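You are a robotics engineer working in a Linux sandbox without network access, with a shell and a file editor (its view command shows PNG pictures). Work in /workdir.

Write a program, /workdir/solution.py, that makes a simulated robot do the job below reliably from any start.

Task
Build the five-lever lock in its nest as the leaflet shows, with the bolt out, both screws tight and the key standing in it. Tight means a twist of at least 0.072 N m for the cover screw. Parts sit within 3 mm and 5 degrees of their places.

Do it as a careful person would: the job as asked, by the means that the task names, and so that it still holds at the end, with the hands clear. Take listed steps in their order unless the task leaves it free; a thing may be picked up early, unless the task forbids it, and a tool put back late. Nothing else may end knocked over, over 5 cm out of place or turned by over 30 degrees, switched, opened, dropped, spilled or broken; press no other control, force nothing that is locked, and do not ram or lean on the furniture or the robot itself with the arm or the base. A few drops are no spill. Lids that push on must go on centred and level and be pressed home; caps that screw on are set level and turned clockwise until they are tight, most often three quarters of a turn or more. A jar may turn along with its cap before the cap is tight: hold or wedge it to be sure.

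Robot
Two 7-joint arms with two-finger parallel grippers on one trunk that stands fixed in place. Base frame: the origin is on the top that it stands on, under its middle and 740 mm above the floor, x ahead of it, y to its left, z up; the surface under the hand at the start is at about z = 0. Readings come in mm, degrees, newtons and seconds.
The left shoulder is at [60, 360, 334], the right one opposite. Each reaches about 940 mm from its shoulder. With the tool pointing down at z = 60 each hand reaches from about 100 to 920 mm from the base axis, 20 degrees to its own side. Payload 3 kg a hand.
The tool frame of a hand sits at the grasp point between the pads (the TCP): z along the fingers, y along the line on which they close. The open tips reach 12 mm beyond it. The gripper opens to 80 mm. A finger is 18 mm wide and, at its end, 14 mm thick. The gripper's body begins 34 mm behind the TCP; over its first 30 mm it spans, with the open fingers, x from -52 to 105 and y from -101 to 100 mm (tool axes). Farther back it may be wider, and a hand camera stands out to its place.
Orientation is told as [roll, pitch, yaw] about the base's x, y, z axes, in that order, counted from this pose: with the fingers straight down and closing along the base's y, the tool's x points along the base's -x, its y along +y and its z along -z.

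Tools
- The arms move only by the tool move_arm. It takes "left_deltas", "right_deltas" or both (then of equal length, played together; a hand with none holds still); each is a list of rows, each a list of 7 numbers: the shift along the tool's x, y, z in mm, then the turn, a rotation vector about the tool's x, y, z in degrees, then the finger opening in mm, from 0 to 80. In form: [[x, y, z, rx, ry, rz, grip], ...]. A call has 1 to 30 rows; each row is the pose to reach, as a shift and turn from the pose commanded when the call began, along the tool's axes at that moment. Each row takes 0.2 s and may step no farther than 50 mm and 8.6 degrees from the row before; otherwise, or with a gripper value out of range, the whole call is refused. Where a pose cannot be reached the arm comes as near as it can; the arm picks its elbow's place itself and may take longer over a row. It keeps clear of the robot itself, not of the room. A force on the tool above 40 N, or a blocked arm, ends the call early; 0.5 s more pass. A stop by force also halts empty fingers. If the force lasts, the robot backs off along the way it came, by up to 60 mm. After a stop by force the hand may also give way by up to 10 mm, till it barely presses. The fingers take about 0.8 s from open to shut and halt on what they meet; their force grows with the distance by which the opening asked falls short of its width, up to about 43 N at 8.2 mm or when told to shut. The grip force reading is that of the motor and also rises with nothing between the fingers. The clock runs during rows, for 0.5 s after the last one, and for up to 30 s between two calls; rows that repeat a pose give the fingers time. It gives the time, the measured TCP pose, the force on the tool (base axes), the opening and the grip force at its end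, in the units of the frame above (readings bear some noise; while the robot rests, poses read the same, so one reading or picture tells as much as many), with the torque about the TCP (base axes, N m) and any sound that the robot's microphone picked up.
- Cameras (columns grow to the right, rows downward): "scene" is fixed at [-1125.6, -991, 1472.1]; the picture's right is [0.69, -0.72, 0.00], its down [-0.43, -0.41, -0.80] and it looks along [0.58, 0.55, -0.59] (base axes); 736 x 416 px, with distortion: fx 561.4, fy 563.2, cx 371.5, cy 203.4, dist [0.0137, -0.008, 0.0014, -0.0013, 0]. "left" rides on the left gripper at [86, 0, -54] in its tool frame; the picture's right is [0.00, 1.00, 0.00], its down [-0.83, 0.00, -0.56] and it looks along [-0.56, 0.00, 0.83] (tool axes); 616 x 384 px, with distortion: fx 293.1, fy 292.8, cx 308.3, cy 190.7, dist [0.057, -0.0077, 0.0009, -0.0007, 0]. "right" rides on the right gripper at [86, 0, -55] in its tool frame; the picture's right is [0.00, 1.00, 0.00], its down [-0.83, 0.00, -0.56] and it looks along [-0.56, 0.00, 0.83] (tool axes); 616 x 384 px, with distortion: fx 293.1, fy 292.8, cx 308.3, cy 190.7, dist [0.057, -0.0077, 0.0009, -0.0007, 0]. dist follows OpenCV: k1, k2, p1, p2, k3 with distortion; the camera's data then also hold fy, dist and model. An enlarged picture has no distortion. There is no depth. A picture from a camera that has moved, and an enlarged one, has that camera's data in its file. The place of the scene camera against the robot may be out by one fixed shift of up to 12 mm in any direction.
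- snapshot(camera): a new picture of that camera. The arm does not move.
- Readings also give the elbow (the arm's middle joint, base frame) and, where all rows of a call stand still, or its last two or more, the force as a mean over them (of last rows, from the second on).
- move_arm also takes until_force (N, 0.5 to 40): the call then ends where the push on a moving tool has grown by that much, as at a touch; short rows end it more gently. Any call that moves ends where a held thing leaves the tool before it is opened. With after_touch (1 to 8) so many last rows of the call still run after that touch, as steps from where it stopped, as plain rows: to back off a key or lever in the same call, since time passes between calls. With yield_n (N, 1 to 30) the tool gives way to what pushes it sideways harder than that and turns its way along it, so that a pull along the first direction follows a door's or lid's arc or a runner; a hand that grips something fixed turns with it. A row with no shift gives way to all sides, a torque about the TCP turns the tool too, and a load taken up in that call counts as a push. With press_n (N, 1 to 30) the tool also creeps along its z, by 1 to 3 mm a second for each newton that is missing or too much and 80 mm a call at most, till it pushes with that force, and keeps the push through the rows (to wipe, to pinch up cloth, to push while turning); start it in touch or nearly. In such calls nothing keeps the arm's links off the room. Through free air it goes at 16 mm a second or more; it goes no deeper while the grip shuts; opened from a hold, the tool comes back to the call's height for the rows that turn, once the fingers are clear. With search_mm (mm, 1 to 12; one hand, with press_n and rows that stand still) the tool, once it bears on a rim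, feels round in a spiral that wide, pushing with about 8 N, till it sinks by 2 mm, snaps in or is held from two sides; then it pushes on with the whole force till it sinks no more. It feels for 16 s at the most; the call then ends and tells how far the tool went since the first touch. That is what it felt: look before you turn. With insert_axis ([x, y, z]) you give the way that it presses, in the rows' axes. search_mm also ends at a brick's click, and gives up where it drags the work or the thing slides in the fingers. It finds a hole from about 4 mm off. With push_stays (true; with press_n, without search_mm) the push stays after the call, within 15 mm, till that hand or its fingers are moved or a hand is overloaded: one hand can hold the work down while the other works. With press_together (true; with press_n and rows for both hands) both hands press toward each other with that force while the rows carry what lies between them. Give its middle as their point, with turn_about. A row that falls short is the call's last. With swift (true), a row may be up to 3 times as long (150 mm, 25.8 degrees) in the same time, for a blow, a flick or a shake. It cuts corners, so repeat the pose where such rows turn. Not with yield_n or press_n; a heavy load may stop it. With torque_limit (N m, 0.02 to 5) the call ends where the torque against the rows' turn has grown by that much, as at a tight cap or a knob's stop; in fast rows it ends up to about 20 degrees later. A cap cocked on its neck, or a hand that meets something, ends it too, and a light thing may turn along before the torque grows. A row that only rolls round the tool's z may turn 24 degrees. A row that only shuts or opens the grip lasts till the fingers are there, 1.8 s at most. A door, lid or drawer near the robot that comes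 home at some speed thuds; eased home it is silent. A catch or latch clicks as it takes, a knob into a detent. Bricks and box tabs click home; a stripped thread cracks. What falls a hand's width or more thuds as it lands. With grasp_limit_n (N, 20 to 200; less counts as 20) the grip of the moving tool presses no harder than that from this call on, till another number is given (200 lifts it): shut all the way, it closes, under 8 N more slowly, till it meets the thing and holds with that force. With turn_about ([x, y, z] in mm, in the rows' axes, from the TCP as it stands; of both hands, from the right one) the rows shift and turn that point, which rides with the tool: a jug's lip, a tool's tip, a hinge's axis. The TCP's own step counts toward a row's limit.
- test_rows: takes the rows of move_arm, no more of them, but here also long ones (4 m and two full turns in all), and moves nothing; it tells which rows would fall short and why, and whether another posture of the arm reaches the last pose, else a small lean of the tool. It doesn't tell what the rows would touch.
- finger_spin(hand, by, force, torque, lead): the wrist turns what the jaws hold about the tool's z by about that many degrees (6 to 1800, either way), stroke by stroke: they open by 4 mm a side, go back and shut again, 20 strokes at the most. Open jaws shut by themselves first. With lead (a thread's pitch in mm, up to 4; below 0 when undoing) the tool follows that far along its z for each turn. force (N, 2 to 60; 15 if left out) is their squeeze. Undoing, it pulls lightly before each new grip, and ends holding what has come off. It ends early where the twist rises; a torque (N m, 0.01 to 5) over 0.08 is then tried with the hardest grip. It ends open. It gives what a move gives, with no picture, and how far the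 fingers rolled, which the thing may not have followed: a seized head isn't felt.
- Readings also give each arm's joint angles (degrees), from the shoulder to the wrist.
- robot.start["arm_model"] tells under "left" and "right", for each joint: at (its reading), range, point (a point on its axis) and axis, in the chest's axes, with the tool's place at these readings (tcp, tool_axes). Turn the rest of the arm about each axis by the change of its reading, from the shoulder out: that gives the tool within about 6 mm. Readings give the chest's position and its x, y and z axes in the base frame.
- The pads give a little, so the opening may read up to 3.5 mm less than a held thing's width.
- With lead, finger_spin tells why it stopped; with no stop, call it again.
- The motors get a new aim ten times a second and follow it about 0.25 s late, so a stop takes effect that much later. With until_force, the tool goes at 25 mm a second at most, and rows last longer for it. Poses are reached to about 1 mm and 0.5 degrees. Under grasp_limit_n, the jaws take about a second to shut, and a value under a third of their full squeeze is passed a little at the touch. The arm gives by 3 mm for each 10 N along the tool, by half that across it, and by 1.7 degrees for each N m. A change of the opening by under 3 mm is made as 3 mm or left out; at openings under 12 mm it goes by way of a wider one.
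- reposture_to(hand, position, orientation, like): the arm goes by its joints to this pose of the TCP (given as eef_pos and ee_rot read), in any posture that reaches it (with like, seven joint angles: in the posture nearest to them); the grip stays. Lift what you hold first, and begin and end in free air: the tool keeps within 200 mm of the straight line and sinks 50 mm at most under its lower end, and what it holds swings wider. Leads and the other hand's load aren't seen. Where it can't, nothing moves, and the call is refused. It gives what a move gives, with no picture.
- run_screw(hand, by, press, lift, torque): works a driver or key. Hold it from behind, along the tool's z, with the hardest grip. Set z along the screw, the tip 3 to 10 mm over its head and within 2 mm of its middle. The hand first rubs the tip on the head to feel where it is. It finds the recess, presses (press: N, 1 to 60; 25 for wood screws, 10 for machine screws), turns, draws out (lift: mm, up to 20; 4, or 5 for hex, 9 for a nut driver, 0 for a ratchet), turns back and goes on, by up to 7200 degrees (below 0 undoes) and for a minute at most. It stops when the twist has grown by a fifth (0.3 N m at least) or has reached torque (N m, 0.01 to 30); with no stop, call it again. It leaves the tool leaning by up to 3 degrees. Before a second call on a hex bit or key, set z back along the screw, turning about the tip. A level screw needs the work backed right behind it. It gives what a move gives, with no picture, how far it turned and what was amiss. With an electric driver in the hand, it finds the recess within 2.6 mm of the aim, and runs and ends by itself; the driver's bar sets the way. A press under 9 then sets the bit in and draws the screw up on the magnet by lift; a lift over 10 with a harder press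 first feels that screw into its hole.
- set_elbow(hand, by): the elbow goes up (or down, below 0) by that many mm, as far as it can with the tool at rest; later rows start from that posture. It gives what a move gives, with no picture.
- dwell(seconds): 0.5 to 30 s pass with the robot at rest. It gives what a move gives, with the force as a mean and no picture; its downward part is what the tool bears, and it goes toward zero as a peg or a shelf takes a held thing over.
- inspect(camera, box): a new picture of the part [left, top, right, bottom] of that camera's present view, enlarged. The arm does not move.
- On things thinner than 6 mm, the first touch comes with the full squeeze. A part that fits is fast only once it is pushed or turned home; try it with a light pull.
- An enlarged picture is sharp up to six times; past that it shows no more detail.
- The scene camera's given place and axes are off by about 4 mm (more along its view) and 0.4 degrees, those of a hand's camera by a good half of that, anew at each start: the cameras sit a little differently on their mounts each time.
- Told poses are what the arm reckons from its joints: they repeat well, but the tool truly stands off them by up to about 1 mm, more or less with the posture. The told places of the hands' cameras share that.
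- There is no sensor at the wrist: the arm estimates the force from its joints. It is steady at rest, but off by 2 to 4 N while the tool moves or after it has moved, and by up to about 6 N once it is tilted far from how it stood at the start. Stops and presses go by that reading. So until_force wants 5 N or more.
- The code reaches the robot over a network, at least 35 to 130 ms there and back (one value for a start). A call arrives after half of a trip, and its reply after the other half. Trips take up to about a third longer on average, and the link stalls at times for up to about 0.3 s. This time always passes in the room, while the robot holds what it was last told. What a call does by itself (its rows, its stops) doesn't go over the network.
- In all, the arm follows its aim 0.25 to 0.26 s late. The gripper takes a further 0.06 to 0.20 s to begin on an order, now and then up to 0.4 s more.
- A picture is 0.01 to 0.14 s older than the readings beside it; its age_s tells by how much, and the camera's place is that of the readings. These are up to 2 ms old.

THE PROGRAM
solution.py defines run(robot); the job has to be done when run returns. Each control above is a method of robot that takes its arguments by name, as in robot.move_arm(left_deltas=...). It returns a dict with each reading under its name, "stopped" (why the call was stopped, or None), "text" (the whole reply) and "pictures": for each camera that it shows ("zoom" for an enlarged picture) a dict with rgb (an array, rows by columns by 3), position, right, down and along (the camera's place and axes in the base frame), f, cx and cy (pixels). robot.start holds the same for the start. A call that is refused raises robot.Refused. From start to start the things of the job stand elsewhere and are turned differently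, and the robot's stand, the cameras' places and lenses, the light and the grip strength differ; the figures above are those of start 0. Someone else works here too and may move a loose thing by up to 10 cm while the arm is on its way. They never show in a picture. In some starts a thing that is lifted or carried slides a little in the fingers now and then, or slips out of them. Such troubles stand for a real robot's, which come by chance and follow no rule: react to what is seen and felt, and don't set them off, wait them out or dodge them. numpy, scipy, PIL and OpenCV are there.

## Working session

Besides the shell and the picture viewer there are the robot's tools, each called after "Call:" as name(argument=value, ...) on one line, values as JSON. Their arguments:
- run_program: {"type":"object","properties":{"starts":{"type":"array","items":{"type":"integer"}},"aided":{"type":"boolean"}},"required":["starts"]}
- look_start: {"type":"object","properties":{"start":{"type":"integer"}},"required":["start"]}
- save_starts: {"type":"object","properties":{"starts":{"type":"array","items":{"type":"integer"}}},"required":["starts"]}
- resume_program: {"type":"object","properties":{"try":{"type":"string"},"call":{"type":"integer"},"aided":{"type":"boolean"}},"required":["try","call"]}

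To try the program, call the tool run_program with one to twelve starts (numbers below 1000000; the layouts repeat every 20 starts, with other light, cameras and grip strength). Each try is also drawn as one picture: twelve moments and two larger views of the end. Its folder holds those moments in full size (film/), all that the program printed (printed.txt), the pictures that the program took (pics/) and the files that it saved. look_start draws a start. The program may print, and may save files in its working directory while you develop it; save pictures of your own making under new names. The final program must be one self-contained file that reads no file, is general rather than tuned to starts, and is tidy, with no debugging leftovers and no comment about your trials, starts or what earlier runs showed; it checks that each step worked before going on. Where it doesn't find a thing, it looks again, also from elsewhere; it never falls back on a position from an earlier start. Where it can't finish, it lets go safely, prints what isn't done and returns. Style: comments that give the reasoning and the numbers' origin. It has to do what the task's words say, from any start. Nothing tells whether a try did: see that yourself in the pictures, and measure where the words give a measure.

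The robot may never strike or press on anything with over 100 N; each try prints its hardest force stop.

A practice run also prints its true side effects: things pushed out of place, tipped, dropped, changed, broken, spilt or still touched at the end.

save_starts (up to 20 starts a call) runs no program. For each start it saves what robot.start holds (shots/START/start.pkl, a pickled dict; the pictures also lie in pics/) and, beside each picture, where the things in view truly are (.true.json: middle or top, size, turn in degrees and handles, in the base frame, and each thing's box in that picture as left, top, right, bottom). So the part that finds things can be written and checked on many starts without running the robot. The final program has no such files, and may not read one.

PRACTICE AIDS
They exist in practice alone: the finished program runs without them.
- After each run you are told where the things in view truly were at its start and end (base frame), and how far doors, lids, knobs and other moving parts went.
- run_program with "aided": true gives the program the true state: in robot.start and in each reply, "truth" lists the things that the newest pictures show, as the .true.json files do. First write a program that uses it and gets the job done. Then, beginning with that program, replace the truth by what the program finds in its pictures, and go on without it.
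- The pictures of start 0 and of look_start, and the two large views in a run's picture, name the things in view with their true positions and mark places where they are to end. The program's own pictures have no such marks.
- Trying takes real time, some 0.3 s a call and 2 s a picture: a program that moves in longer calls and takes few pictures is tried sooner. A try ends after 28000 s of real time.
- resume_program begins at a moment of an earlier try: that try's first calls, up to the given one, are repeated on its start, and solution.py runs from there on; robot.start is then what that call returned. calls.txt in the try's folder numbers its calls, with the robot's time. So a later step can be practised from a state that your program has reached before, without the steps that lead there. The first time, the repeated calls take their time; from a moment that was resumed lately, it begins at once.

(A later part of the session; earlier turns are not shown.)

```bash
mkdir -p /workdir/dev && cd /workdir && cat > dev/base.py <<'EOF'
import math, time, pickle
import numpy as np, cv2
from scipy.spatial.transform import Rotation as Rot, Slerp

R0 = np.diag([-1.0, 1.0, -1.0])
def rpy(r=0, p=0, y=0):
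    return Rot.from_euler('xyz', [r, p, y], degrees=True).as_matrix() @ R0
def rotv(v):
    return Rot.from_rotvec(np.array(v, float), degrees=True).as_matrix()

class Bot:
    def __init__(s, robot):
        s.r = robot; s.last = robot.start
        s.cmd = {h: s.pose(h) for h in ('left', 'right')}
        s.grip = {h: min(80, s.last[h + '_finger_gap']) for h in ('left', 'right')}
        s.n = 0
    def pose(s, h):
        return np.array(s.last[h + '_eef_pos'], float), rpy(*s.last[h + '_ee_rot'])
    def go(s, h, p=None, R=None, grip=None, step=40, turn=8, hold=0, **kw):
        p0, Ra = s.cmd[h]
        p = p0 if p is None else np.array(p, float); R = Ra if R is None else R
        g = s.grip[h] if grip is None else grip
        rv = Rot.from_matrix(Ra.T @ R).as_rotvec(degrees=True)
        n = max(1, math.ceil(np.linalg.norm(p - p0) / step), math.ceil(np.linalg.norm(rv) / turn))
        W = [(p0 + (p - p0) * k / n, Ra @ rotv(rv * k / n)) for k in range(1, n + 1)] + [(p, R)] * hold
        while W:
            part, W = W[:20], W[20:]
            pc, Rc = s.cmd[h]
            rows = [list(Rc.T @ (q - pc)) + list(Rot.from_matrix(Rc.T @ Q).as_rotvec(degrees=True)) + [g] for q, Q in part]
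            s.last = s.r.move_arm(**{h + '_deltas': [[float(v) for v in r] for r in rows]}, **kw)
            s.grip[h] = g
            s.cmd[h] = part[-1]
            if s.last['stopped']:
                s.cmd[h] = s.pose(h); print('STOP', s.last['stopped']); break
        return s.last
    def show(s, h, tag=''):
        L = s.last
        print(tag, 't', L['time_s'], 'pos', L[h + '_eef_pos'], 'rot', L[h + '_ee_rot'], 'F', L[h + '_wrist_force'], 'gap', L[h + '_finger_gap'], 'gf', L[h + '_grasp_force'], 'q', L[h + '_joint angles'], 'cmd', np.round(s.cmd[h][0], 1))
    def zoom(s, cam, box, name=None):
        r = s.r.inspect(camera=cam, box=[int(round(v)) for v in box])
        pic = r['pictures']['zoom']
        if name: s.save(pic, name)
        return pic
    def snap(s, cam, name=None):
        r = s.r.snapshot(camera=cam)
        pic = r['pictures'][cam]
        if name: s.save(pic, name)
        return pic
    def save(s, pic, name):
        cv2.imwrite(name + '.png', pic['rgb'][..., ::-1])
        pickle.dump({'pic': pic, 'state': {k: v for k, v in s.last.items() if k != 'pictures'}}, open(name + '.pkl', 'wb'))
    def look_at(s, h, target, dist, yaw=0, pitch=0, roll=0):
        R = rpy(roll, pitch, yaw)
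        cam = np.array([86, 0, -54.5]); al = np.array([-0.5626, 0, 0.8267])
        p = np.array(target, float) - R @ (cam + al * dist)
        return s.go(h, p, R)
def proj(pic, P):
    d = np.array(P, float) - pic['position']
    z = d @ pic['along']
    return np.stack([pic['cx'] + pic['f'] * (d @ pic['right']) / z, pic['cy'] + pic.get('fy', pic['f']) * (d @ pic['down']) / z], -1)
EOF
cat > dev/e1.py <<'EOF'
def run(robot):
    import os, sys
    print(os.getcwd(), os.listdir('.'), os.path.exists('/workdir/dev'))
    b = Bot(robot)
    print(robot.start.get('truth'))
    # camera looks forward at the leaflet
    b.go('left', [450, 300, 380])
    b.go('left', [300, 240, 330], rpy(0, -10, 0)); b.show('left')
    print(b.last['text']); print(b.last.keys()); print(b.last['pictures'].keys())
    pic = b.snap('left', 'leaf')
    for i in range(3):
        for j in range(3):
            z = b.zoom('left', [90 + i * 140, 20 + j * 100, 90 + i * 140 + 170, 20 + j * 100 + 106], 'leaf%d%d' % (i, j))
    print({k: v for k, v in z.items() if k != 'rgb'}, z['rgb'].shape)
    b.zoom('scene', [195, 20, 395, 160], 'leafscene')
    print(b.last.get('truth'))
EOF
cat dev/base.py dev/e1.py > solution.py
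```

```text
(no output)
```

Call:
run_program(starts=[1], aided=true)

```text
start 1: the program ran to its end; ended at 4 s after 13 calls; force stops 0; side effects: none; picture: runs/003_start1/film.png
truly, at the start (base frame, mm): deadbolt middle [372.0, -292.0, 9.0], turned -58.0 degrees; red-dot lever middle [310.0, 298.0, 13.0], turned 2.0 degrees; green-dot lever middle [310.0, 467.0, 13.0], turned -3.0 degrees; white-dot lever middle [310.0, 241.0, 13.0], turned 1.0 degrees; blue-dot lever middle [310.0, 413.0, 13.0], turned -1.0 degrees; black-dot lever middle [310.0, 354.0, 13.0], turned 3.0 degrees; keyhole curtain middle [164.0, 197.0, 9.0], turned 74.0 degrees; lock cover middle [57.0, -175.0, 7.0], turned 55.0 degrees; lever key middle [266.0, -273.0, 41.0], turned -90.0 degrees; leaflet middle [552.0, 240.0, 133.0], turned -91.0 degrees; yellow screwdriver middle [446.0, -92.0, 15.0], turned -91.0 degrees; stock carton middle [650.0, -340.0, 45.0], turned -95.0 degrees; lock case middle [303.0, 98.0, 20.0], turned -90.0 degrees
truly, at the end (base frame, mm): deadbolt middle [372.0, -292.0, 9.0], turned -58.0 degrees; red-dot lever middle [310.0, 298.0, 13.0], turned 2.0 degrees; green-dot lever middle [310.0, 467.0, 13.0], turned -3.0 degrees; white-dot lever middle [310.0, 241.0, 13.0], turned 1.0 degrees; blue-dot lever middle [310.0, 413.0, 13.0], turned -1.0 degrees; black-dot lever middle [310.0, 354.0, 13.0], turned 3.0 degrees; keyhole curtain middle [164.0, 197.0, 9.0], turned 74.0 degrees; lock cover middle [57.0, -175.0, 7.0], turned 55.0 degrees; lever key middle [266.0, -273.0, 41.0], turned -90.0 degrees; cover screw middle [377.0, -99.0, 4.0], turned -43.0 degrees; yellow screwdriver middle [446.0, -92.0, 15.0], turned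 -91.0 degrees; lock case middle [303.0, 98.0, 20.0], turned -90.0 degrees; leaflet middle [552.0, 240.0, 133.0], turned -91.0 degrees; stock carton middle [650.0, -340.0, 45.0], turned -95.0 degrees
me_s', 'left_eef_pos', 'left_ee_rot', 'left_wrist_force', 'left_ft_torque', 'left_finger_gap', 'left_grasp_force', 'left_joint angles', 'left_elbow', 'right_eef_pos', 'right_ee_rot', 'right_wrist_force', 'right_ft_torque', 'right_finger_gap', 'right_grasp_force', 'right_joint angles', 'right_elbow', "left joints allow a turn about the tool's z of", 'chest position', 'chest axes', 'truth', 'pictures'])
dict_keys([])
{'position': array([206.6, 240.3, 370.7]), 'right': array([4.3e-03, 1.0e+00, 9.0e-04]), 'down': array([ 0.7168, -0.0038,  0.6973]), 'along': array([ 0.6973, -0.0024, -0.7168]), 'f': 1073.2, 'cx': -215.3, 'cy': -103.8, 'age_s': 0.077} (385, 616, 3)
[{'name': 'deadbolt', 'centre': [372.0, -292.0, 9.0], 'size': [114.0, 26.0, 18.0], 'yaw': -58.0, 'tilt': 0, 'foot_top_z': [0.0, 18.0]}, {'name': 'red-dot lever', 'centre': [310.0, 298.0, 13.0], 'size': [62.0, 39.0, 2.0], 'yaw': 2.0, 'tilt': 0, 'foot_top_z': [12.0, 14.0]}, {'name': 'green-dot lever', 'centre': [310.0, 467.0, 13.0], 'size': [62.0, 43.0, 2.0], 'yaw': -3.0, 'tilt': 0, 'foot_top_z': [12.0, 14.0]}, {'name': 'white-dot lever', 'centre': [310.0, 241.0, 13.0], 'size': [62.0, 40.0, 2.0], 'yaw': 1.0, 'tilt': 0, 'foot_top_z': [12.0, 14.0]}, {'name': 'blue-dot lever', 'centre': [310.0, 413.0, 13.0], 'size': [62.0, 38.0, 2.0], 'yaw': -1.0, 'tilt': 0, 'foot_top_z': [12.0, 14.0]}, {'name': 'black-dot lever', 'centre': [310.0, 354.0, 13.0], 'size': [62.0, 41.0, 2.0], 'yaw': 3.0, 'tilt': 0, 'foot_top_z': [12.0, 14.0]}, {'name': 'keyhole curtain', 'centre': [164.0, 197.0, 9.0], 'size': [15.0, 19.0, 19.0], 'yaw': 74.0, 'tilt':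 0, 'foot_top_z': [0.0, 19.0]}, {'name': 'lock cover', 'centre': [57.0, -175.0, 7.0], 'size': [109.0, 77.0, 14.0], 'yaw': 55.0, 'tilt': 0, 'foot_top_z': [0.0, 15.0]}, {'name': 'lever key', 'centre': [266.0, -273.0, 41.0], 'size': [6.0, 26.0, 76.0], 'yaw': -90.0, 'tilt': 2, 'foot_top_z': [3.0, 79.0]}, {'name': 'yellow screwdriver', 'centre': [446.0, -92.0, 15.0], 'size': [204.0, 34.0, 31.0], 'yaw': -91.0, 'tilt': 0, 'foot_top_z': [0.0, 31.0], 'handles': [[447.0, -35.0, 15.0]]}, {'name': 'lock case', 'centre': [303.0, 98.0, 20.0], 'size': [116.0, 84.0, 24.0], 'yaw': -90.0, 'tilt': 0, 'foot_top_z': [8.0, 33.0]}, {'name': 'leaflet', 'centre': [552.0, 240.0, 133.0], 'size': [420.0, 193.0, 265.0], 'yaw': -91.0, 'tilt': 0, 'foot_top_z': [0.0, 265.0]}, {'name': 'stock carton', 'centre': [650.0, -340.0, 45.0], 'size': [160.0, 120.0, 90.0], 'yaw': -95.0, 'tilt': 0, 'foot_top_z': [0.0, 90.0]}]
```

```bash
cd /workdir; ls -R runs/003_start1 | head -70; cut -c1-600 runs/003_start1/printed.txt; cat runs/003_start1/calls.txt | cut -c1-200
```

```text
runs/003_start1:
calls.txt
film
film.png
leaf.pkl
leaf.png
leaf00.pkl
leaf00.png
leaf01.pkl
leaf01.png
leaf02.pkl
leaf02.png
leaf10.pkl
leaf10.png
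leaf11.pkl
leaf11.png
leaf12.pkl
leaf12.png
leaf20.pkl
leaf20.png
leaf21.pkl
leaf21.png
leaf22.pkl
leaf22.png
leafscene.pkl
leafscene.png
pics
printed.txt
solution.py

runs/003_start1/film:
00_0s.png
01_0s.png
02_0s.png
03_0s.png
04_0s.png
05_0s.png
06_4s.png
07_4s.png
08_4s.png
09_4s.png
10_4s.png
11_4s.png

runs/003_start1/pics:
000_left.json
000_left.png
000_right.json
000_right.png
000_scene.json
000_scene.png
003_left.json
003_left.png
004_zoom.json
004_zoom.png
005_zoom.json
005_zoom.png
006_zoom.json
006_zoom.png
007_zoom.json
007_zoom.png
008_zoom.json
008_zoom.png
009_zoom.json
009_zoom.png
010_zoom.json
010_zoom.png
011_zoom.json
011_zoom.png
012_zoom.json
/workdir/runs/003_start1 ['.link', 'solution.py', 'printed.txt', 'pics'] True
[{'name': 'deadbolt', 'centre': [372.0, -292.0, 9.0], 'size': [114.0, 26.0, 18.0], 'yaw': -58.0, 'tilt': 0, 'foot_top_z': [0.0, 18.0]}, {'name': 'red-dot lever', 'centre': [310.0, 298.0, 13.0], 'size': [62.0, 39.0, 2.0], 'yaw': 2.0, 'tilt': 0, 'foot_top_z': [12.0, 14.0]}, {'name': 'green-dot lever', 'centre': [310.0, 467.0, 13.0], 'size': [62.0, 43.0, 2.0], 'yaw': -3.0, 'tilt': 0, 'foot_top_z': [12.0, 14.0]}, {'name': 'white-dot lever', 'centre': [310.0, 241.0, 13.0], 'size': [62.0, 40.0, 2.0], 'yaw': 1.0, 'tilt': 0, 'foot_top_z': [12.0, 14.0]}, {'name': 'blue-dot lever', 'centre': [310.0, 413
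 t 3.1 pos [299.1, 239.7, 330.4] rot [0.2, -10.3, -0.1] F [0.2, 0.3, 0.1] gap 79.9 gf 0.0 q [14.6, -64.4, 14.7, 169.3, 10.2, 65.1, 18.4] cmd [300. 240. 330.]
time_s: 3.1
left_eef_pos: [299.1, 239.7, 330.4]
left_ee_rot: [0.2, -10.3, -0.1]
left_wrist_force: [0.2, 0.3, 0.1]
left_ft_torque: [0.12, 0.11, 0.08]
left_finger_gap: 79.9
left_grasp_force: 0.0
left_joint angles: [14.6, -64.4, 14.7, 169.3, 10.2, 65.1, 18.4]
left_elbow: [-188.2, 403.0, 542.9]
right_eef_pos: [592.6, -117.6, 316.0]
right_ee_rot: [0.0, 0.0, 0.0]
right_wrist_force: [-0.2, -0.2, 1.0]
right_ft_torque: [0.03, -0.19, 0.07]
right_finger_gap: 79.9
right_grasp_force: 0.1
right_joint angles: [19.8, 7.2, 4.8, 111.8, -0.7, 60.9, 25.0]
right_elbow: [171.9, -311.9, 636.8]
left joints allow a turn about the tool's z of: [290.0, -140.0]
chest position: [0.2, 0.0, 334.0]
chest axes: [[1.0, 0.0001, 0.0001], [-0.0001, 1.0, -0.0001], [-0.0001, 0.0001, 1.0]]
dict_keys(['stopped', 'text', 'time_s', 'left_eef_pos', 'left_ee_rot', 'left_wrist_force', 'left_ft_torque', 'left_finger_gap', 'left_grasp_force', 'left_joint angles', 'left_elbow', 'right_eef_pos', 'right_ee_rot', 'right_wrist_force', 'right_ft_torque', 'right_finger_gap', 'right_grasp_force', 'right_joint angles', 'right_elbow', "left joints allow a turn about the tool's z of", 'chest position', 'chest axes', 'truth', 'pictures'])
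dict_keys([])
{'position': array([206.6, 240.3, 370.7]), 'right': array([4.3e-03, 1.0e+00, 9.0e-04]), 'down': array([ 0.7168, -0.0038,  0.6973]), 'along': array([ 0.6973, -0.0024, -0.7168]), 'f': 1073.2, 'cx': -215.3, 'cy': -103.8, 'age_s': 0.077} (385, 616, 3)
[{'name': 'deadbolt', 'centre': [372.0, -292.0, 9.0], 'size': [114.0, 26.0, 18.0], 'yaw': -58.0, 'tilt': 0, 'foot_top_z': [0.0, 18.0]}, {'name': 'red-dot lever', 'centre': [310.0, 298.0, 13.0], 'size': [62.0, 39.0, 2.0], 'yaw': 2.0, 'tilt': 0, 'foot_top_z': [12.0, 14.0]}, {'name': 'green-dot lever', 'centre': [310.0, 467.0, 13.0], 'size': [62.0, 43.0, 2.0], 'yaw': -3.0, 'tilt': 0, 'foot_top_z': [12.0, 14.0]}, {'name': 'white-dot lever', 'centre': [310.0, 241.0, 13.0], 'size': [62.0, 40.0, 2.0], 'yaw': 1.0, 'tilt': 0, 'foot_top_z': [12.0, 14.0]}, {'name': 'blue-dot lever', 'centre': [310.0, 413
1 1.6 s move_arm
2 3.1 s move_arm
3 3.2 s snapshot
4 3.3 s inspect
5 3.4 s inspect
6 3.5 s inspect
7 3.6 s inspect
8 3.7 s inspect
9 3.8 s inspect
10 3.9 s inspect
11 4.0 s inspect
12 4.1 s inspect
13 4.2 s inspect
```

View /workdir/runs/003_start1/leaf.png

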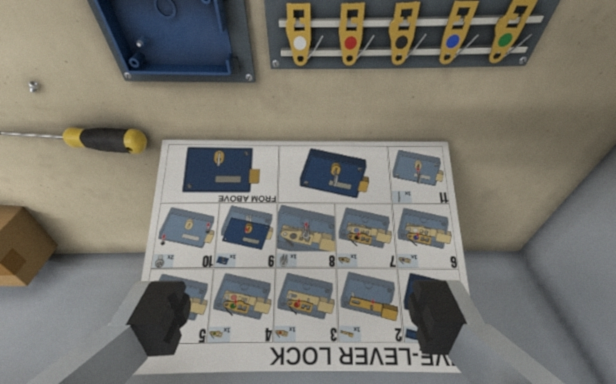

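View /workdir/runs/003_start1/leafscene.png

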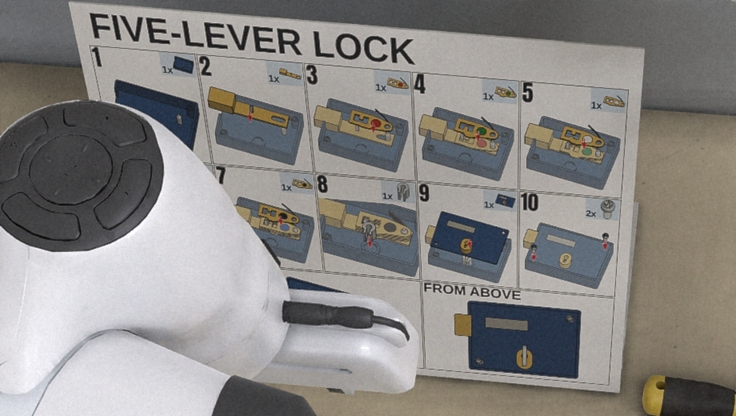

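```bash
cd /workdir && cat > dev/e1.py <<'EOF'
def zoom_at(b, cam, P, half, name):
    pic = b.snap(cam) if not hasattr(b,'pic') or b.pict != b.last['time_s'] else b.pic
    b.pic = pic; b.pict = b.last['time_s']
    u, v = proj(pic, P)
    z = (np.array(P) - pic['position']) @ pic['along']
    w = max(half * pic['f'] / z, 30); h = w * 384 / 616
    return b.zoom(cam, [max(0,u - w), max(0,v - h), min(616,u + w), min(384,v + h)], name)
def run(robot):
    b = Bot(robot)
    b.go('left', [450, 300, 380])
    b.go('left', [420, 240, 330], rpy(0, -10, 0)); b.show('left')
    b.go('left', [420, 240, 330], rpy(0, -45, 0)); b.snap('left', 'wall')
    b.go('left', [420, 240, 280], rpy(0, -12, 0)); b.show('left')
    pic = b.snap('left', 'leaf')
    for i in range(5):
        for j in range(4):
            z = b.zoom('left', [20 + i * 110, 5 + j * 85, 20 + i * 110 + 130, 5 + j * 85 + 100], 'leaf%d%d' % (i, j))
    b.go('left', [350, 240, 200], rpy(0, 0, 0))
    # straight down views
    b.look_at('left', [303, 98, 20], 190, yaw=0, pitch=25); b.show('left'); b.snap('left', 'case')
    zoom_at(b, 'left', [303, 98, 20], 80, 'casez')
    b.look_at('left', [303, 98, 20], 190, yaw=0, pitch=0); b.show('left'); b.snap('left', 'case2')
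    zoom_at(b, 'left', [303, 98, 20], 80, 'case2z')
    b.look_at('left', [310, 298, 13], 190, yaw=0, pitch=25); b.show('left'); b.snap('left', 'lev')
    zoom_at(b, 'left', [310, 298, 13], 70, 'levz')
    b.look_at('left', [310, 298, 13], 190, yaw=0, pitch=0); b.show('left'); b.snap('left', 'lev2')
    zoom_at(b, 'left', [310, 298, 13], 70, 'lev2z')
EOF
cat dev/base.py dev/e1.py > solution.py
```

```text
(no output)
```

Call:
run_program(starts=[1], aided=true)

```text
start 1: the program ran to its end; ended at 18 s after 43 calls; force stops 0; side effects: none; picture: runs/004_start1/film.png
truly, at the start (base frame, mm): deadbolt middle [372.0, -292.0, 9.0], turned -58.0 degrees; red-dot lever middle [310.0, 298.0, 13.0], turned 2.0 degrees; green-dot lever middle [310.0, 467.0, 13.0], turned -3.0 degrees; white-dot lever middle [310.0, 241.0, 13.0], turned 1.0 degrees; blue-dot lever middle [310.0, 413.0, 13.0], turned -1.0 degrees; black-dot lever middle [310.0, 354.0, 13.0], turned 3.0 degrees; keyhole curtain middle [164.0, 197.0, 9.0], turned 74.0 degrees; lock cover middle [57.0, -175.0, 7.0], turned 55.0 degrees; lever key middle [266.0, -273.0, 41.0], turned -90.0 degrees; leaflet middle [552.0, 240.0, 133.0], turned -91.0 degrees; yellow screwdriver middle [446.0, -92.0, 15.0], turned -91.0 degrees; stock carton middle [650.0, -340.0, 45.0], turned -95.0 degrees; lock case middle [303.0, 98.0, 20.0], turned -90.0 degrees
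truly, at the end (base frame, mm): deadbolt middle [372.0, -292.0, 9.0], turned -58.0 degrees; red-dot lever middle [310.0, 298.0, 13.0], turned 2.0 degrees; green-dot lever middle [310.0, 467.0, 13.0], turned -3.0 degrees; white-dot lever middle [310.0, 241.0, 13.0], turned 1.0 degrees; blue-dot lever middle [310.0, 413.0, 13.0], turned -1.0 degrees; black-dot lever middle [310.0, 354.0, 13.0], turned 3.0 degrees; lock cover middle [57.0, -175.0, 7.0], turned 55.0 degrees; lever key middle [266.0, -273.0, 41.0], turned -90.0 degrees; lock case middle [303.0, 98.0, 20.0], turned -90.0 degrees; leaflet middle [552.0, 240.0, 133.0], turned -91.0 degrees; yellow screwdriver middle [446.0, -92.0, 15.0], turned -91.0 degrees; stock carton middle [650.0, -340.0, 45.0], turned -95.0 degrees
 t 2.7 pos [419.6, 239.7, 330.5] rot [0.2, -9.8, -0.1] F [0.7, 0.8, -0.7] gap 79.9 gf 0.0 q [7.6, -36.0, 11.8, 155.0, 4.8, 51.2, 14.9] cmd [420. 240. 330.]
 t 6.2 pos [420.2, 240.2, 280.2] rot [0.3, -12.1, 0.1] F [0.4, 0.0, -0.5] gap 79.9 gf 0.0 q [-21.7, -41.9, 44.2, 159.4, 34.3, 45.9, -5.5] cmd [420. 240. 280.]
 t 10.9 pos [327.4, 97.4, 122.7] rot [0.2, 24.9, 0.0] F [1.3, 1.2, -1.2] gap 79.9 gf 0.1 q [-31.5, 12.3, 68.6, 147.7, 5.0, 47.8, 34.6] cmd [327.4  98.  121.8]
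 t 12.5 pos [281.9, 98.3, 122.9] rot [-0.3, 0.0, 0.1] F [1.4, -0.9, -1.0] gap 79.9 gf 0.2 q [-14.7, -20.1, 75.1, 163.8, 44.3, 28.6, 19.1] cmd [282.1  98.  122.6]
 t 15.3 pos [334.3, 297.1, 115.4] rot [0.2, 24.8, -0.1] F [0.1, 0.8, -1.2] gap 79.9 gf 0.2 q [-39.9, -8.2, 53.0, 160.6, 14.4, 50.0, -0.6] cmd [334.4 298.  114.8]
 t 17.9 pos [298.4, 298.3, 115.5] rot [-0.1, 5.1, -0.2] F [0.4, 0.4, -1.9] gap 79.9 gf 0.1 q [-42.0, -58.9, 82.2, 173.8, 75.4, 64.2, -33.6] cmd [289.1 298.  115.6]
```

```bash
cd /workdir && cat > dev/rect.py <<'EOF'
import sys, pickle, glob, numpy as np, cv2
sys.path.insert(0,'/workdir/dev')
from base import *
d='runs/004_start1/'
# leaflet plane
yaw=np.radians(-91); u=np.array([np.cos(yaw),np.sin(yaw),0]); 
fw=np.array([-np.sin(yaw),np.cos(yaw),0])
up=fw*np.cos(np.radians(62))+np.array([0,0,1])*np.sin(np.radians(62))
c=np.array([552,240,133])-fw*26
S=4
X,Y=np.meshgrid(np.arange(-215,215,1/S),np.arange(160,-160,-1/S))
P=c+X[...,None]*u+Y[...,None]*up
out=np.zeros(X.shape+(3,),np.uint8)
for f in sorted(glob.glob(d+'leaf??.pkl')):
    pic=pickle.load(open(f,'rb'))['pic']
    uv=proj(pic,P).astype(np.float32)
    im=cv2.remap(pic['rgb'],uv[...,0],uv[...,1],cv2.INTER_CUBIC)
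    m=(uv[...,0]>1)&(uv[...,0]<pic['rgb'].shape[1]-2)&(uv[...,1]>1)&(uv[...,1]<pic['rgb'].shape[0]-2)
    out[m]=im[m]
cv2.imwrite('pics/leaf.png',out[...,::-1])
EOF
python3 dev/rect.py
cat > dev/mont.py <<'EOF'
import sys, cv2, numpy as np
# usage: mont.py out cols [rot] files...
out, cols = sys.argv[1], int(sys.argv[2]); fs = sys.argv[3:]
rot = fs[0] == 'rot'
if rot: fs = fs[1:]
ims = [cv2.imread(f) for f in fs]
h = max(i.shape[0] for i in ims); w = max(i.shape[1] for i in ims)
rows = (len(ims) + cols - 1) // cols
W = np.zeros((rows * h, cols * w, 3), np.uint8)
for k, (i, f) in enumerate(zip(ims, fs)):
    if rot: i = np.ascontiguousarray(i[::-1, ::-1])
    cv2.putText(i, f.split('/')[-1][:-4], (4, 14), 0, 0.5, (0, 255, 255), 1)
    W[k // cols * h:k // cols * h + i.shape[0], k % cols * w:k % cols * w + i.shape[1]] = i
cv2.imwrite(out, W)
EOF
cd runs/004_start1; python3 /workdir/dev/mont.py /workdir/pics/a.png 2 rot casez.png case2z.png levz.png lev2z.png wall.png case.png
```

```text
(no output)
```

View /workdir/pics/leaf.png

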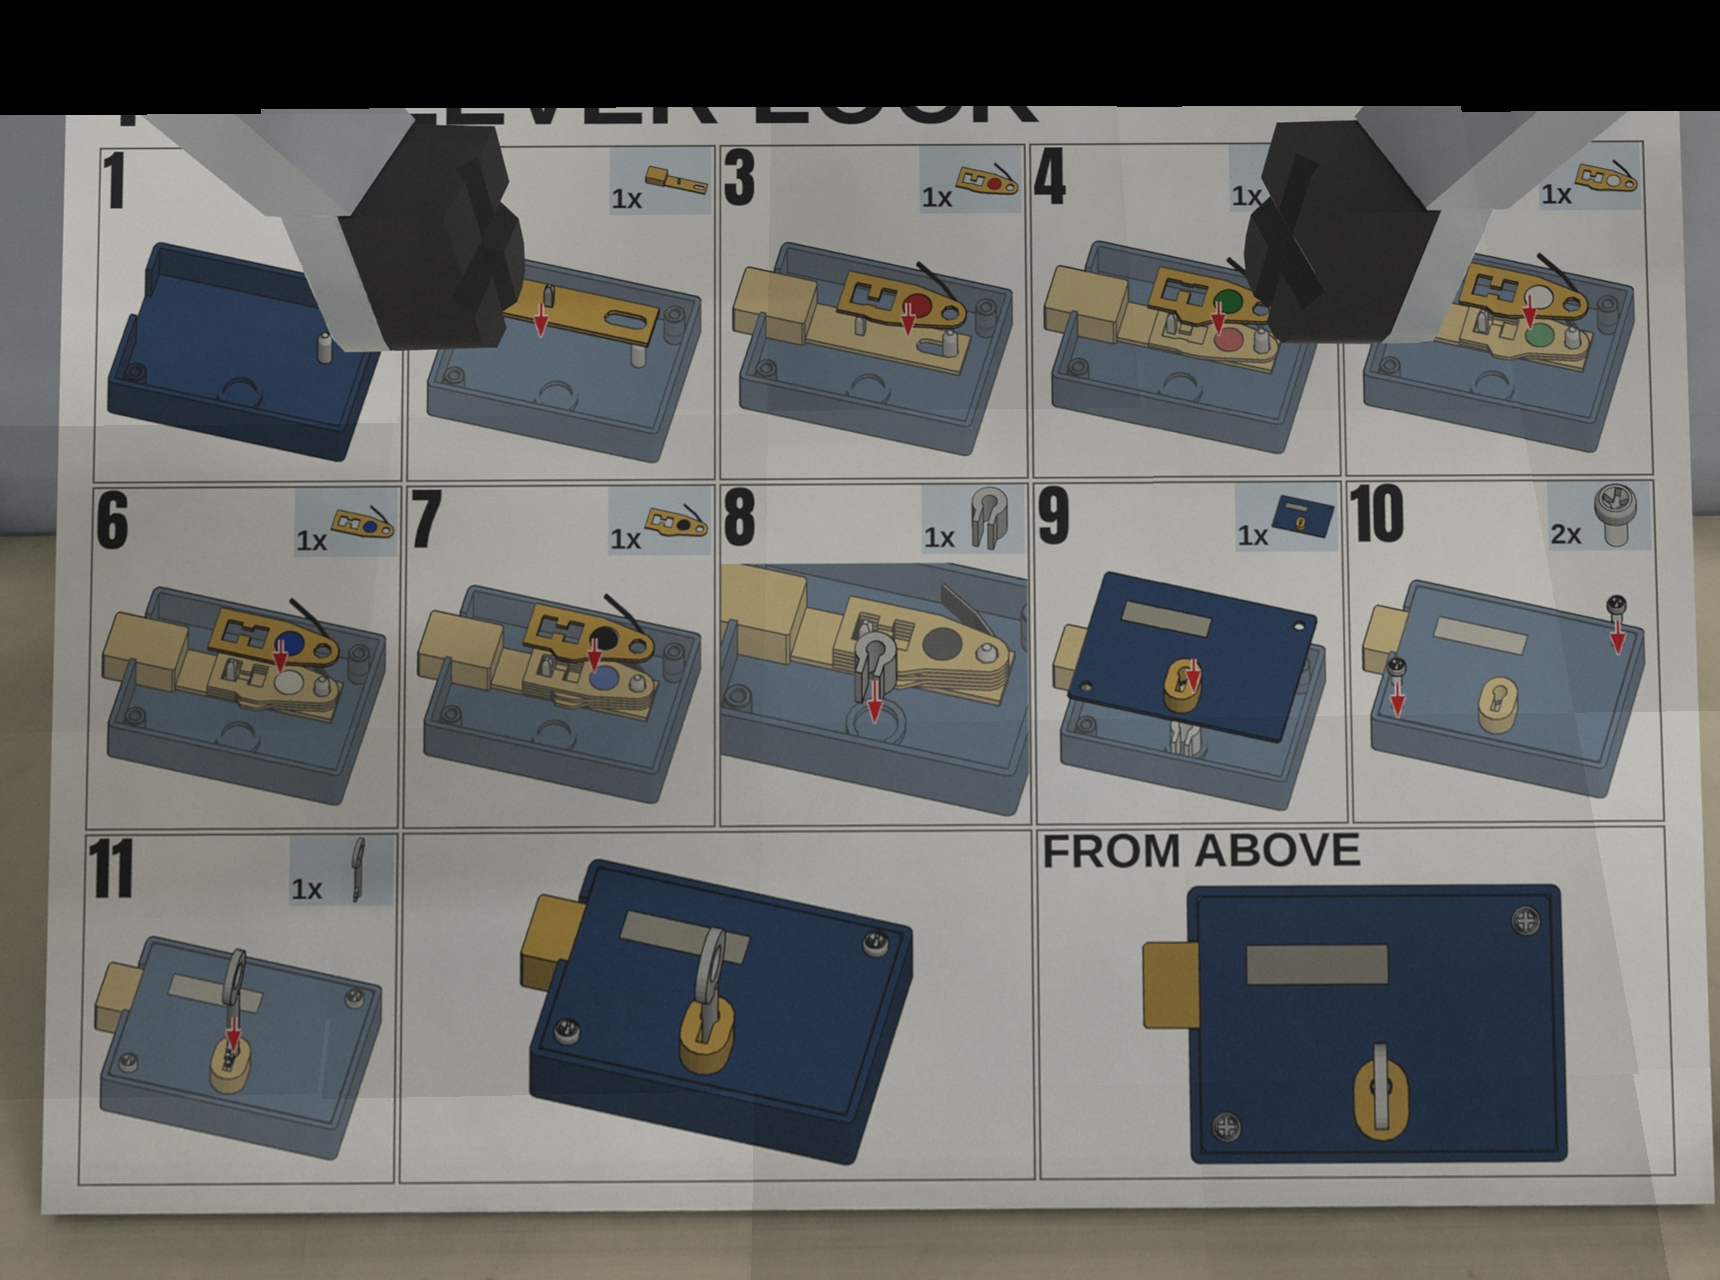

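View /workdir/pics/a.png

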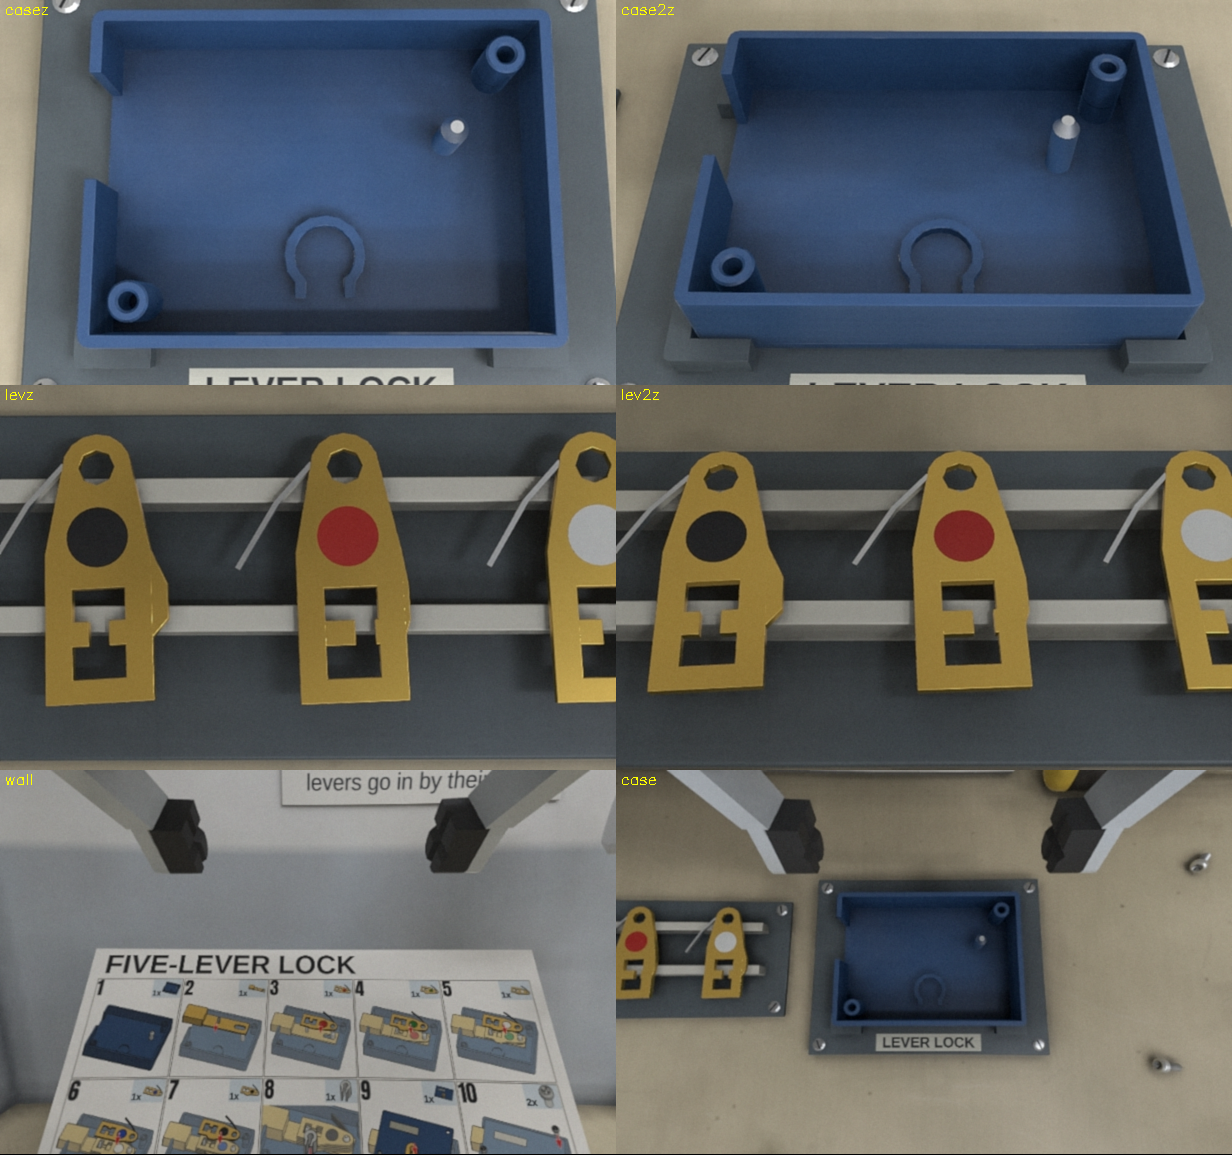

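```bash
cd /workdir && cat >> dev/base.py <<'EOF'
def campic(b, h):
    p, R = b.pose(h)
    return dict(position=p + R @ [86, 0, -54.5], right=R @ [0, 1, 0], down=R @ [-0.8267, 0, -0.5626], along=R @ [-0.5626, 0, 0.8267], f=293.1, cx=308.3, cy=190.7)
def zoom_at(b, cam, P, half, name):
    pic = campic(b, cam)
    u, v = proj(pic, P)
    z = (np.array(P) - pic['position']) @ pic['along']
    w = max(half * pic['f'] / z, 30); h = w * 384 / 616
    return b.zoom(cam, [max(0,u - w), max(0,v - h), min(616,u + w), min(384,v + h)], name)
EOF
cat > dev/e1.py <<'EOF'
def run(robot):
    b = Bot(robot)
    T = {t['name']: t for t in robot.start['truth']}
    b.go('right', [450, -200, 300])
    for n, half in [('deadbolt', 75), ('lever key', 60), ('lock cover', 75), ('keyhole curtain', 25), ('cover screw', 25)]:
        c = T[n]['centre']
        d = 210 if n == 'lever key' else 170
        for k, (yaw, pitch) in enumerate([(0, 30), (0, -15), (80, -10), (-70, 0)]):
            if n == 'lock cover' and k == 1: pitch = 10
            p, R = b.cmd['right']; b.go('right', p + [0, 0, 60])
            b.look_at('right', c, d, yaw=yaw, pitch=pitch); b.show('right', n)
            zoom_at(b, 'right', c, half, n.split()[-1] + str(k))
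    b.go('right', [450, -200, 200], rpy())
    b.go('right', grip=20, hold=4)
    b.zoom('right', [220, 230, 400, 360], 'fing20')
    b.go('right', grip=0, hold=4); b.show('right')
    b.zoom('right', [220, 230, 400, 360], 'fing0')
    b.go('right', [450, -60, 300], rpy(0, -60, 60), grip=30); b.show('right')
    b.go('left', [450, 200, 380], rpy())
    b.look_at('left', [450, -60, 300], 170, yaw=-90, pitch=-40); b.show('left')
    zoom_at(b, 'left', [450, -60, 300], 40, 'fingside')
    b.snap('left', 'fingside2')
EOF
cat dev/base.py dev/e1.py > solution.py
```

```text
(no output)
```

Call:
run_program(starts=[3], aided=true)

```text
start 3: the program ran to its end; ended at 96 s after 71 calls; force stops 0; side effects: none; picture: runs/005_start3/film.png
truly, at the start (base frame, mm): deadbolt middle [382.0, -194.0, 9.0], turned -128.0 degrees; red-dot lever middle [310.0, 298.0, 13.0], turned 2.0 degrees; green-dot lever middle [310.0, 468.0, 13.0], turned -3.0 degrees; white-dot lever middle [310.0, 241.0, 13.0], turned 1.0 degrees; blue-dot lever middle [310.0, 413.0, 13.0], turned -1.0 degrees; black-dot lever middle [310.0, 354.0, 13.0], turned 3.0 degrees; keyhole curtain middle [323.0, -31.0, 9.0], turned -118.0 degrees; lock cover middle [172.0, -69.0, 7.0], turned -131.0 degrees; lever key middle [266.0, -273.0, 41.0], turned -90.0 degrees; cover screw middle [205.0, 99.0, 4.0], turned -148.0 degrees; cover screw middle [292.0, -64.0, 4.0], turned 162.0 degrees; leaflet middle [536.0, 337.0, 133.0], turned -87.0 degrees; yellow screwdriver middle [577.0, -5.0, 15.0], turned -90.0 degrees; stock carton middle [650.0, -340.0, 45.0], turned -95.0 degrees; lock case middle [303.0, 98.0, 20.0], turned -90.0 degrees
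truly, at the end (base frame, mm): deadbolt middle [382.0, -194.0, 9.0], turned -128.0 degrees; red-dot lever middle [310.0, 298.0, 13.0], turned 2.0 degrees; green-dot lever middle [310.0, 468.0, 13.0], turned -3.0 degrees; white-dot lever middle [310.0, 241.0, 13.0], turned 1.0 degrees; blue-dot lever middle [310.0, 413.0, 13.0], turned -1.0 degrees; black-dot lever middle [310.0, 354.0, 13.0], turned 3.0 degrees; keyhole curtain middle [323.0, -31.0, 9.0], turned -118.0 degrees; lock cover middle [172.0, -69.0, 7.0], turned -131.0 degrees; lever key middle [266.0, -273.0, 41.0], turned -90.0 degrees; cover screw middle [205.0, 99.0, 4.0], turned -148.0 degrees; cover screw middle [292.0, -64.0, 4.0], turned 162.0 degrees; yellow screwdriver middle [577.0, -5.0, 15.0], turned -90.0 degrees; stock carton middle [650.0, -340.0, 45.0], turned -95.0 degrees; lock case middle [303.0, 98.0, 20.0], turned -90.0 degrees; leaflet middle [536.0, 337.0, 133.0], turned -87.0 degrees
 0.0 q [110.4, 37.3, -69.4, 136.6, 54.7, 99.8, -0.6] cmd [206.7 -69.   86.3]
lock cover t 41.4 pos [211.6, -70.0, 153.4] rot [0.3, 36.3, 0.2] F [0.2, -0.5, 0.7] gap 79.9 gf 0.1 q [145.2, 36.5, -94.7, 149.6, 57.8, 84.1, 5.7] cmd [177.4 -69.   93.4]
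lock cover t 45.1 pos [201.4, -94.0, 155.1] rot [25.9, -4.8, 77.0] F [-1.5, 0.4, 0.8] gap 79.9 gf 0.0 q [161.9, 51.9, -105.9, 162.8, 73.4, 82.7, -80.3] cmd [167.8 -93.1  90.1]
lock cover t 50.7 pos [203.1, -60.5, 156.8] rot [-25.0, 8.8, -72.0] F [-0.5, -1.2, 1.5] gap 79.9 gf 0.1 q [152.6, 65.9, -97.5, 151.6, 72.8, 98.7, 72.2] cmd [168.7 -59.9  93. ]
keyhole curtain t 54.3 pos [370.9, -31.4, 68.8] rot [0.5, 56.5, 0.5] F [-2.5, -2.0, 1.6] gap 79.9 gf 0.1 q [83.9, 59.4, -56.8, 106.5, 59.9, 109.7, -4.0] cmd [357.7 -31.   88.3]
keyhole curtain t 57.3 pos [311.8, -31.9, 99.1] rot [0.1, 11.2, 0.1] F [-0.5, -0.5, 0.9] gap 79.9 gf 0.0 q [134.9, 54.2, -80.6, 142.5, 72.8, 68.2, 0.4] cmd [291.4 -31.   89.6]
keyhole curtain t 61.0 pos [337.5, -55.7, 89.6] rot [25.8, -4.5, 76.9] F [-0.7, 0.4, 2.1] gap 79.9 gf 0.1 q [113.4, 38.8, -71.2, 140.1, 68.2, 68.6, -87.1] cmd [318.8 -55.1  92.1]
keyhole curtain t 66.4 pos [339.0, -22.0, 91.7] rot [-25.0, 8.5, -72.2] F [0.0, -1.0, 1.9] gap 79.9 gf 0.0 q [116.4, 54.3, -74.2, 130.1, 67.7, 83.3, 68.5] cmd [319.7 -21.9  95. ]
cover screw t 70.0 pos [340.5, -65.1, 78.5] rot [0.2, 56.2, 0.2] F [-2.0, -1.3, 1.5] gap 79.9 gf 0.1 q [84.4, 49.3, -53.8, 117.3, 53.5, 101.8, -4.5] cmd [326.7 -64.   83.3]
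cover screw t 72.8 pos [281.2, -64.3, 109.3] rot [0.1, 11.3, 0.2] F [-0.7, -1.1, 1.5] gap 79.9 gf 0.1 q [142.8, 37.2, -85.0, 151.8, 62.9, 54.7, 4.9] cmd [260.4 -64.   84.6]
cover screw t 76.6 pos [307.0, -88.2, 98.7] rot [25.8, -4.7, 76.8] F [-1.6, -1.0, 1.6] gap 79.9 gf 0.1 q [112.0, 16.8, -68.9, 150.2, 53.8, 51.6, -80.5] cmd [287.8 -88.1  87.1]
cover screw t 82.0 pos [309.3, -55.7, 101.8] rot [-24.7, 8.5, -72.1] F [-1.9, -1.0, 1.6] gap 79.9 gf 0.0 q [122.9, 46.6, -77.5, 139.2, 63.9, 77.5, 68.2] cmd [288.7 -54.9  90. ]
 t 88.5 pos [503.3, -200.6, 128.6] rot [0.0, 26.1, 0.0] F [-2.1, 1.4, 0.0] gap 0.0 gf 20.9 q [80.1, 43.5, -67.4, 120.8, 44.4, 78.4, -14.6] cmd [ 450. -200.  200.]
 t 91.4 pos [547.4, -61.1, 219.0] rot [31.0, -42.0, 35.4] F [0.5, -2.1, -0.2] gap 30.1 gf 0.1 q [83.8, 15.8, -60.5, 132.6, 94.3, 48.8, -95.0] cmd [450. -60. 300.]
 t 96.0 pos [450.2, 2.1, 359.6] rot [0.1, -39.9, -90.4] F [-0.7, 1.0, -1.3] gap 79.9 gf 0.2 q [46.4, -13.1, -9.5, 136.7, 47.8, 40.8, -86.8] cmd [450.    2.7 359.7]
```

```bash
cd /workdir/runs/005_start3; head -9 printed.txt; python3 /workdir/dev/mont.py /workdir/pics/a.png 2 rot deadbolt?.png key?.png;  python3 /workdir/dev/mont.py /workdir/pics/b.png 3 rot cover[02].png curtain?.png screw?.png fing0.png fing20.png
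```

```text
deadbolt t 6.2 pos [417.6, -194.3, 87.9] rot [0.0, 30.0, 0.2] F [-1.6, -0.7, 0.1] gap 79.9 gf 0.1 q [18.3, 16.0, 2.6, 137.1, 11.5, 55.9, 11.9] cmd [ 416.7 -194.    88.3]
deadbolt t 11.2 pos [350.9, -194.3, 89.7] rot [0.0, -15.2, 0.1] F [-1.3, 0.5, 0.8] gap 79.9 gf 0.1 q [127.0, 25.8, -70.6, 163.1, 91.5, 11.1, -30.8] cmd [ 350.4 -194.    89.6]
deadbolt t 15.0 pos [377.9, -218.8, 92.6] rot [-0.1, -10.1, 80.1] F [-2.4, 0.6, 1.5] gap 79.9 gf 0.0 q [113.6, 9.5, -80.5, 162.7, 63.6, 18.5, -107.6] cmd [ 377.8 -218.1   92.1]
deadbolt t 20.6 pos [378.9, -185.3, 95.0] rot [-0.1, 0.1, -70.3] F [-0.7, 0.1, 2.3] gap 79.9 gf 0.1 q [125.6, 47.3, -82.0, 155.6, 75.6, 48.9, 48.9] cmd [ 378.7 -184.9   95. ]
lever key t 24.2 pos [298.4, -273.7, 160.1] rot [0.2, 29.9, 0.3] F [-0.2, 1.5, 1.0] gap 79.9 gf 0.1 q [134.6, 31.3, -114.5, 160.1, 34.3, 71.9, -13.4] cmd [ 297.7 -273.   160.2]
lever key t 26.5 pos [259.1, -273.8, 190.2] rot [0.0, 11.3, 0.0] F [-0.7, 0.1, 0.8] gap 79.9 gf 0.2 q [150.6, 74.0, -117.1, 173.7, 56.9, 87.3, -23.0] cmd [ 204.1 -273.   147.7]
lever key t 30.2 pos [308.7, -325.0, 171.2] rot [26.2, -4.8, 76.7] F [-1.0, 1.6, 1.1] gap 79.9 gf 0.0 q [132.8, 31.6, -127.0, 163.4, 35.2, 70.0, -104.3] cmd [ 256.9 -324.5  152.7]
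lever key t 35.6 pos [310.4, -243.3, 178.4] rot [-24.8, 8.7, -72.1] F [-1.1, -1.7, 1.5] gap 79.9 gf 0.1 q [126.1, 60.7, -103.3, 155.1, 53.5, 92.4, 44.2] cmd [ 255.  -242.8  160.1]
lock cover t 39.2 pos [234.1, -68.9, 133.6] rot [0.1, 56.3, 0.2] F [-1.2, -1.7, 0.5] gap 79.9 gf 0.0 q [110.4, 37.3, -69.4, 136.6, 54.7, 99.8, -0.6] cmd [206.7 -69.   86.3]
```

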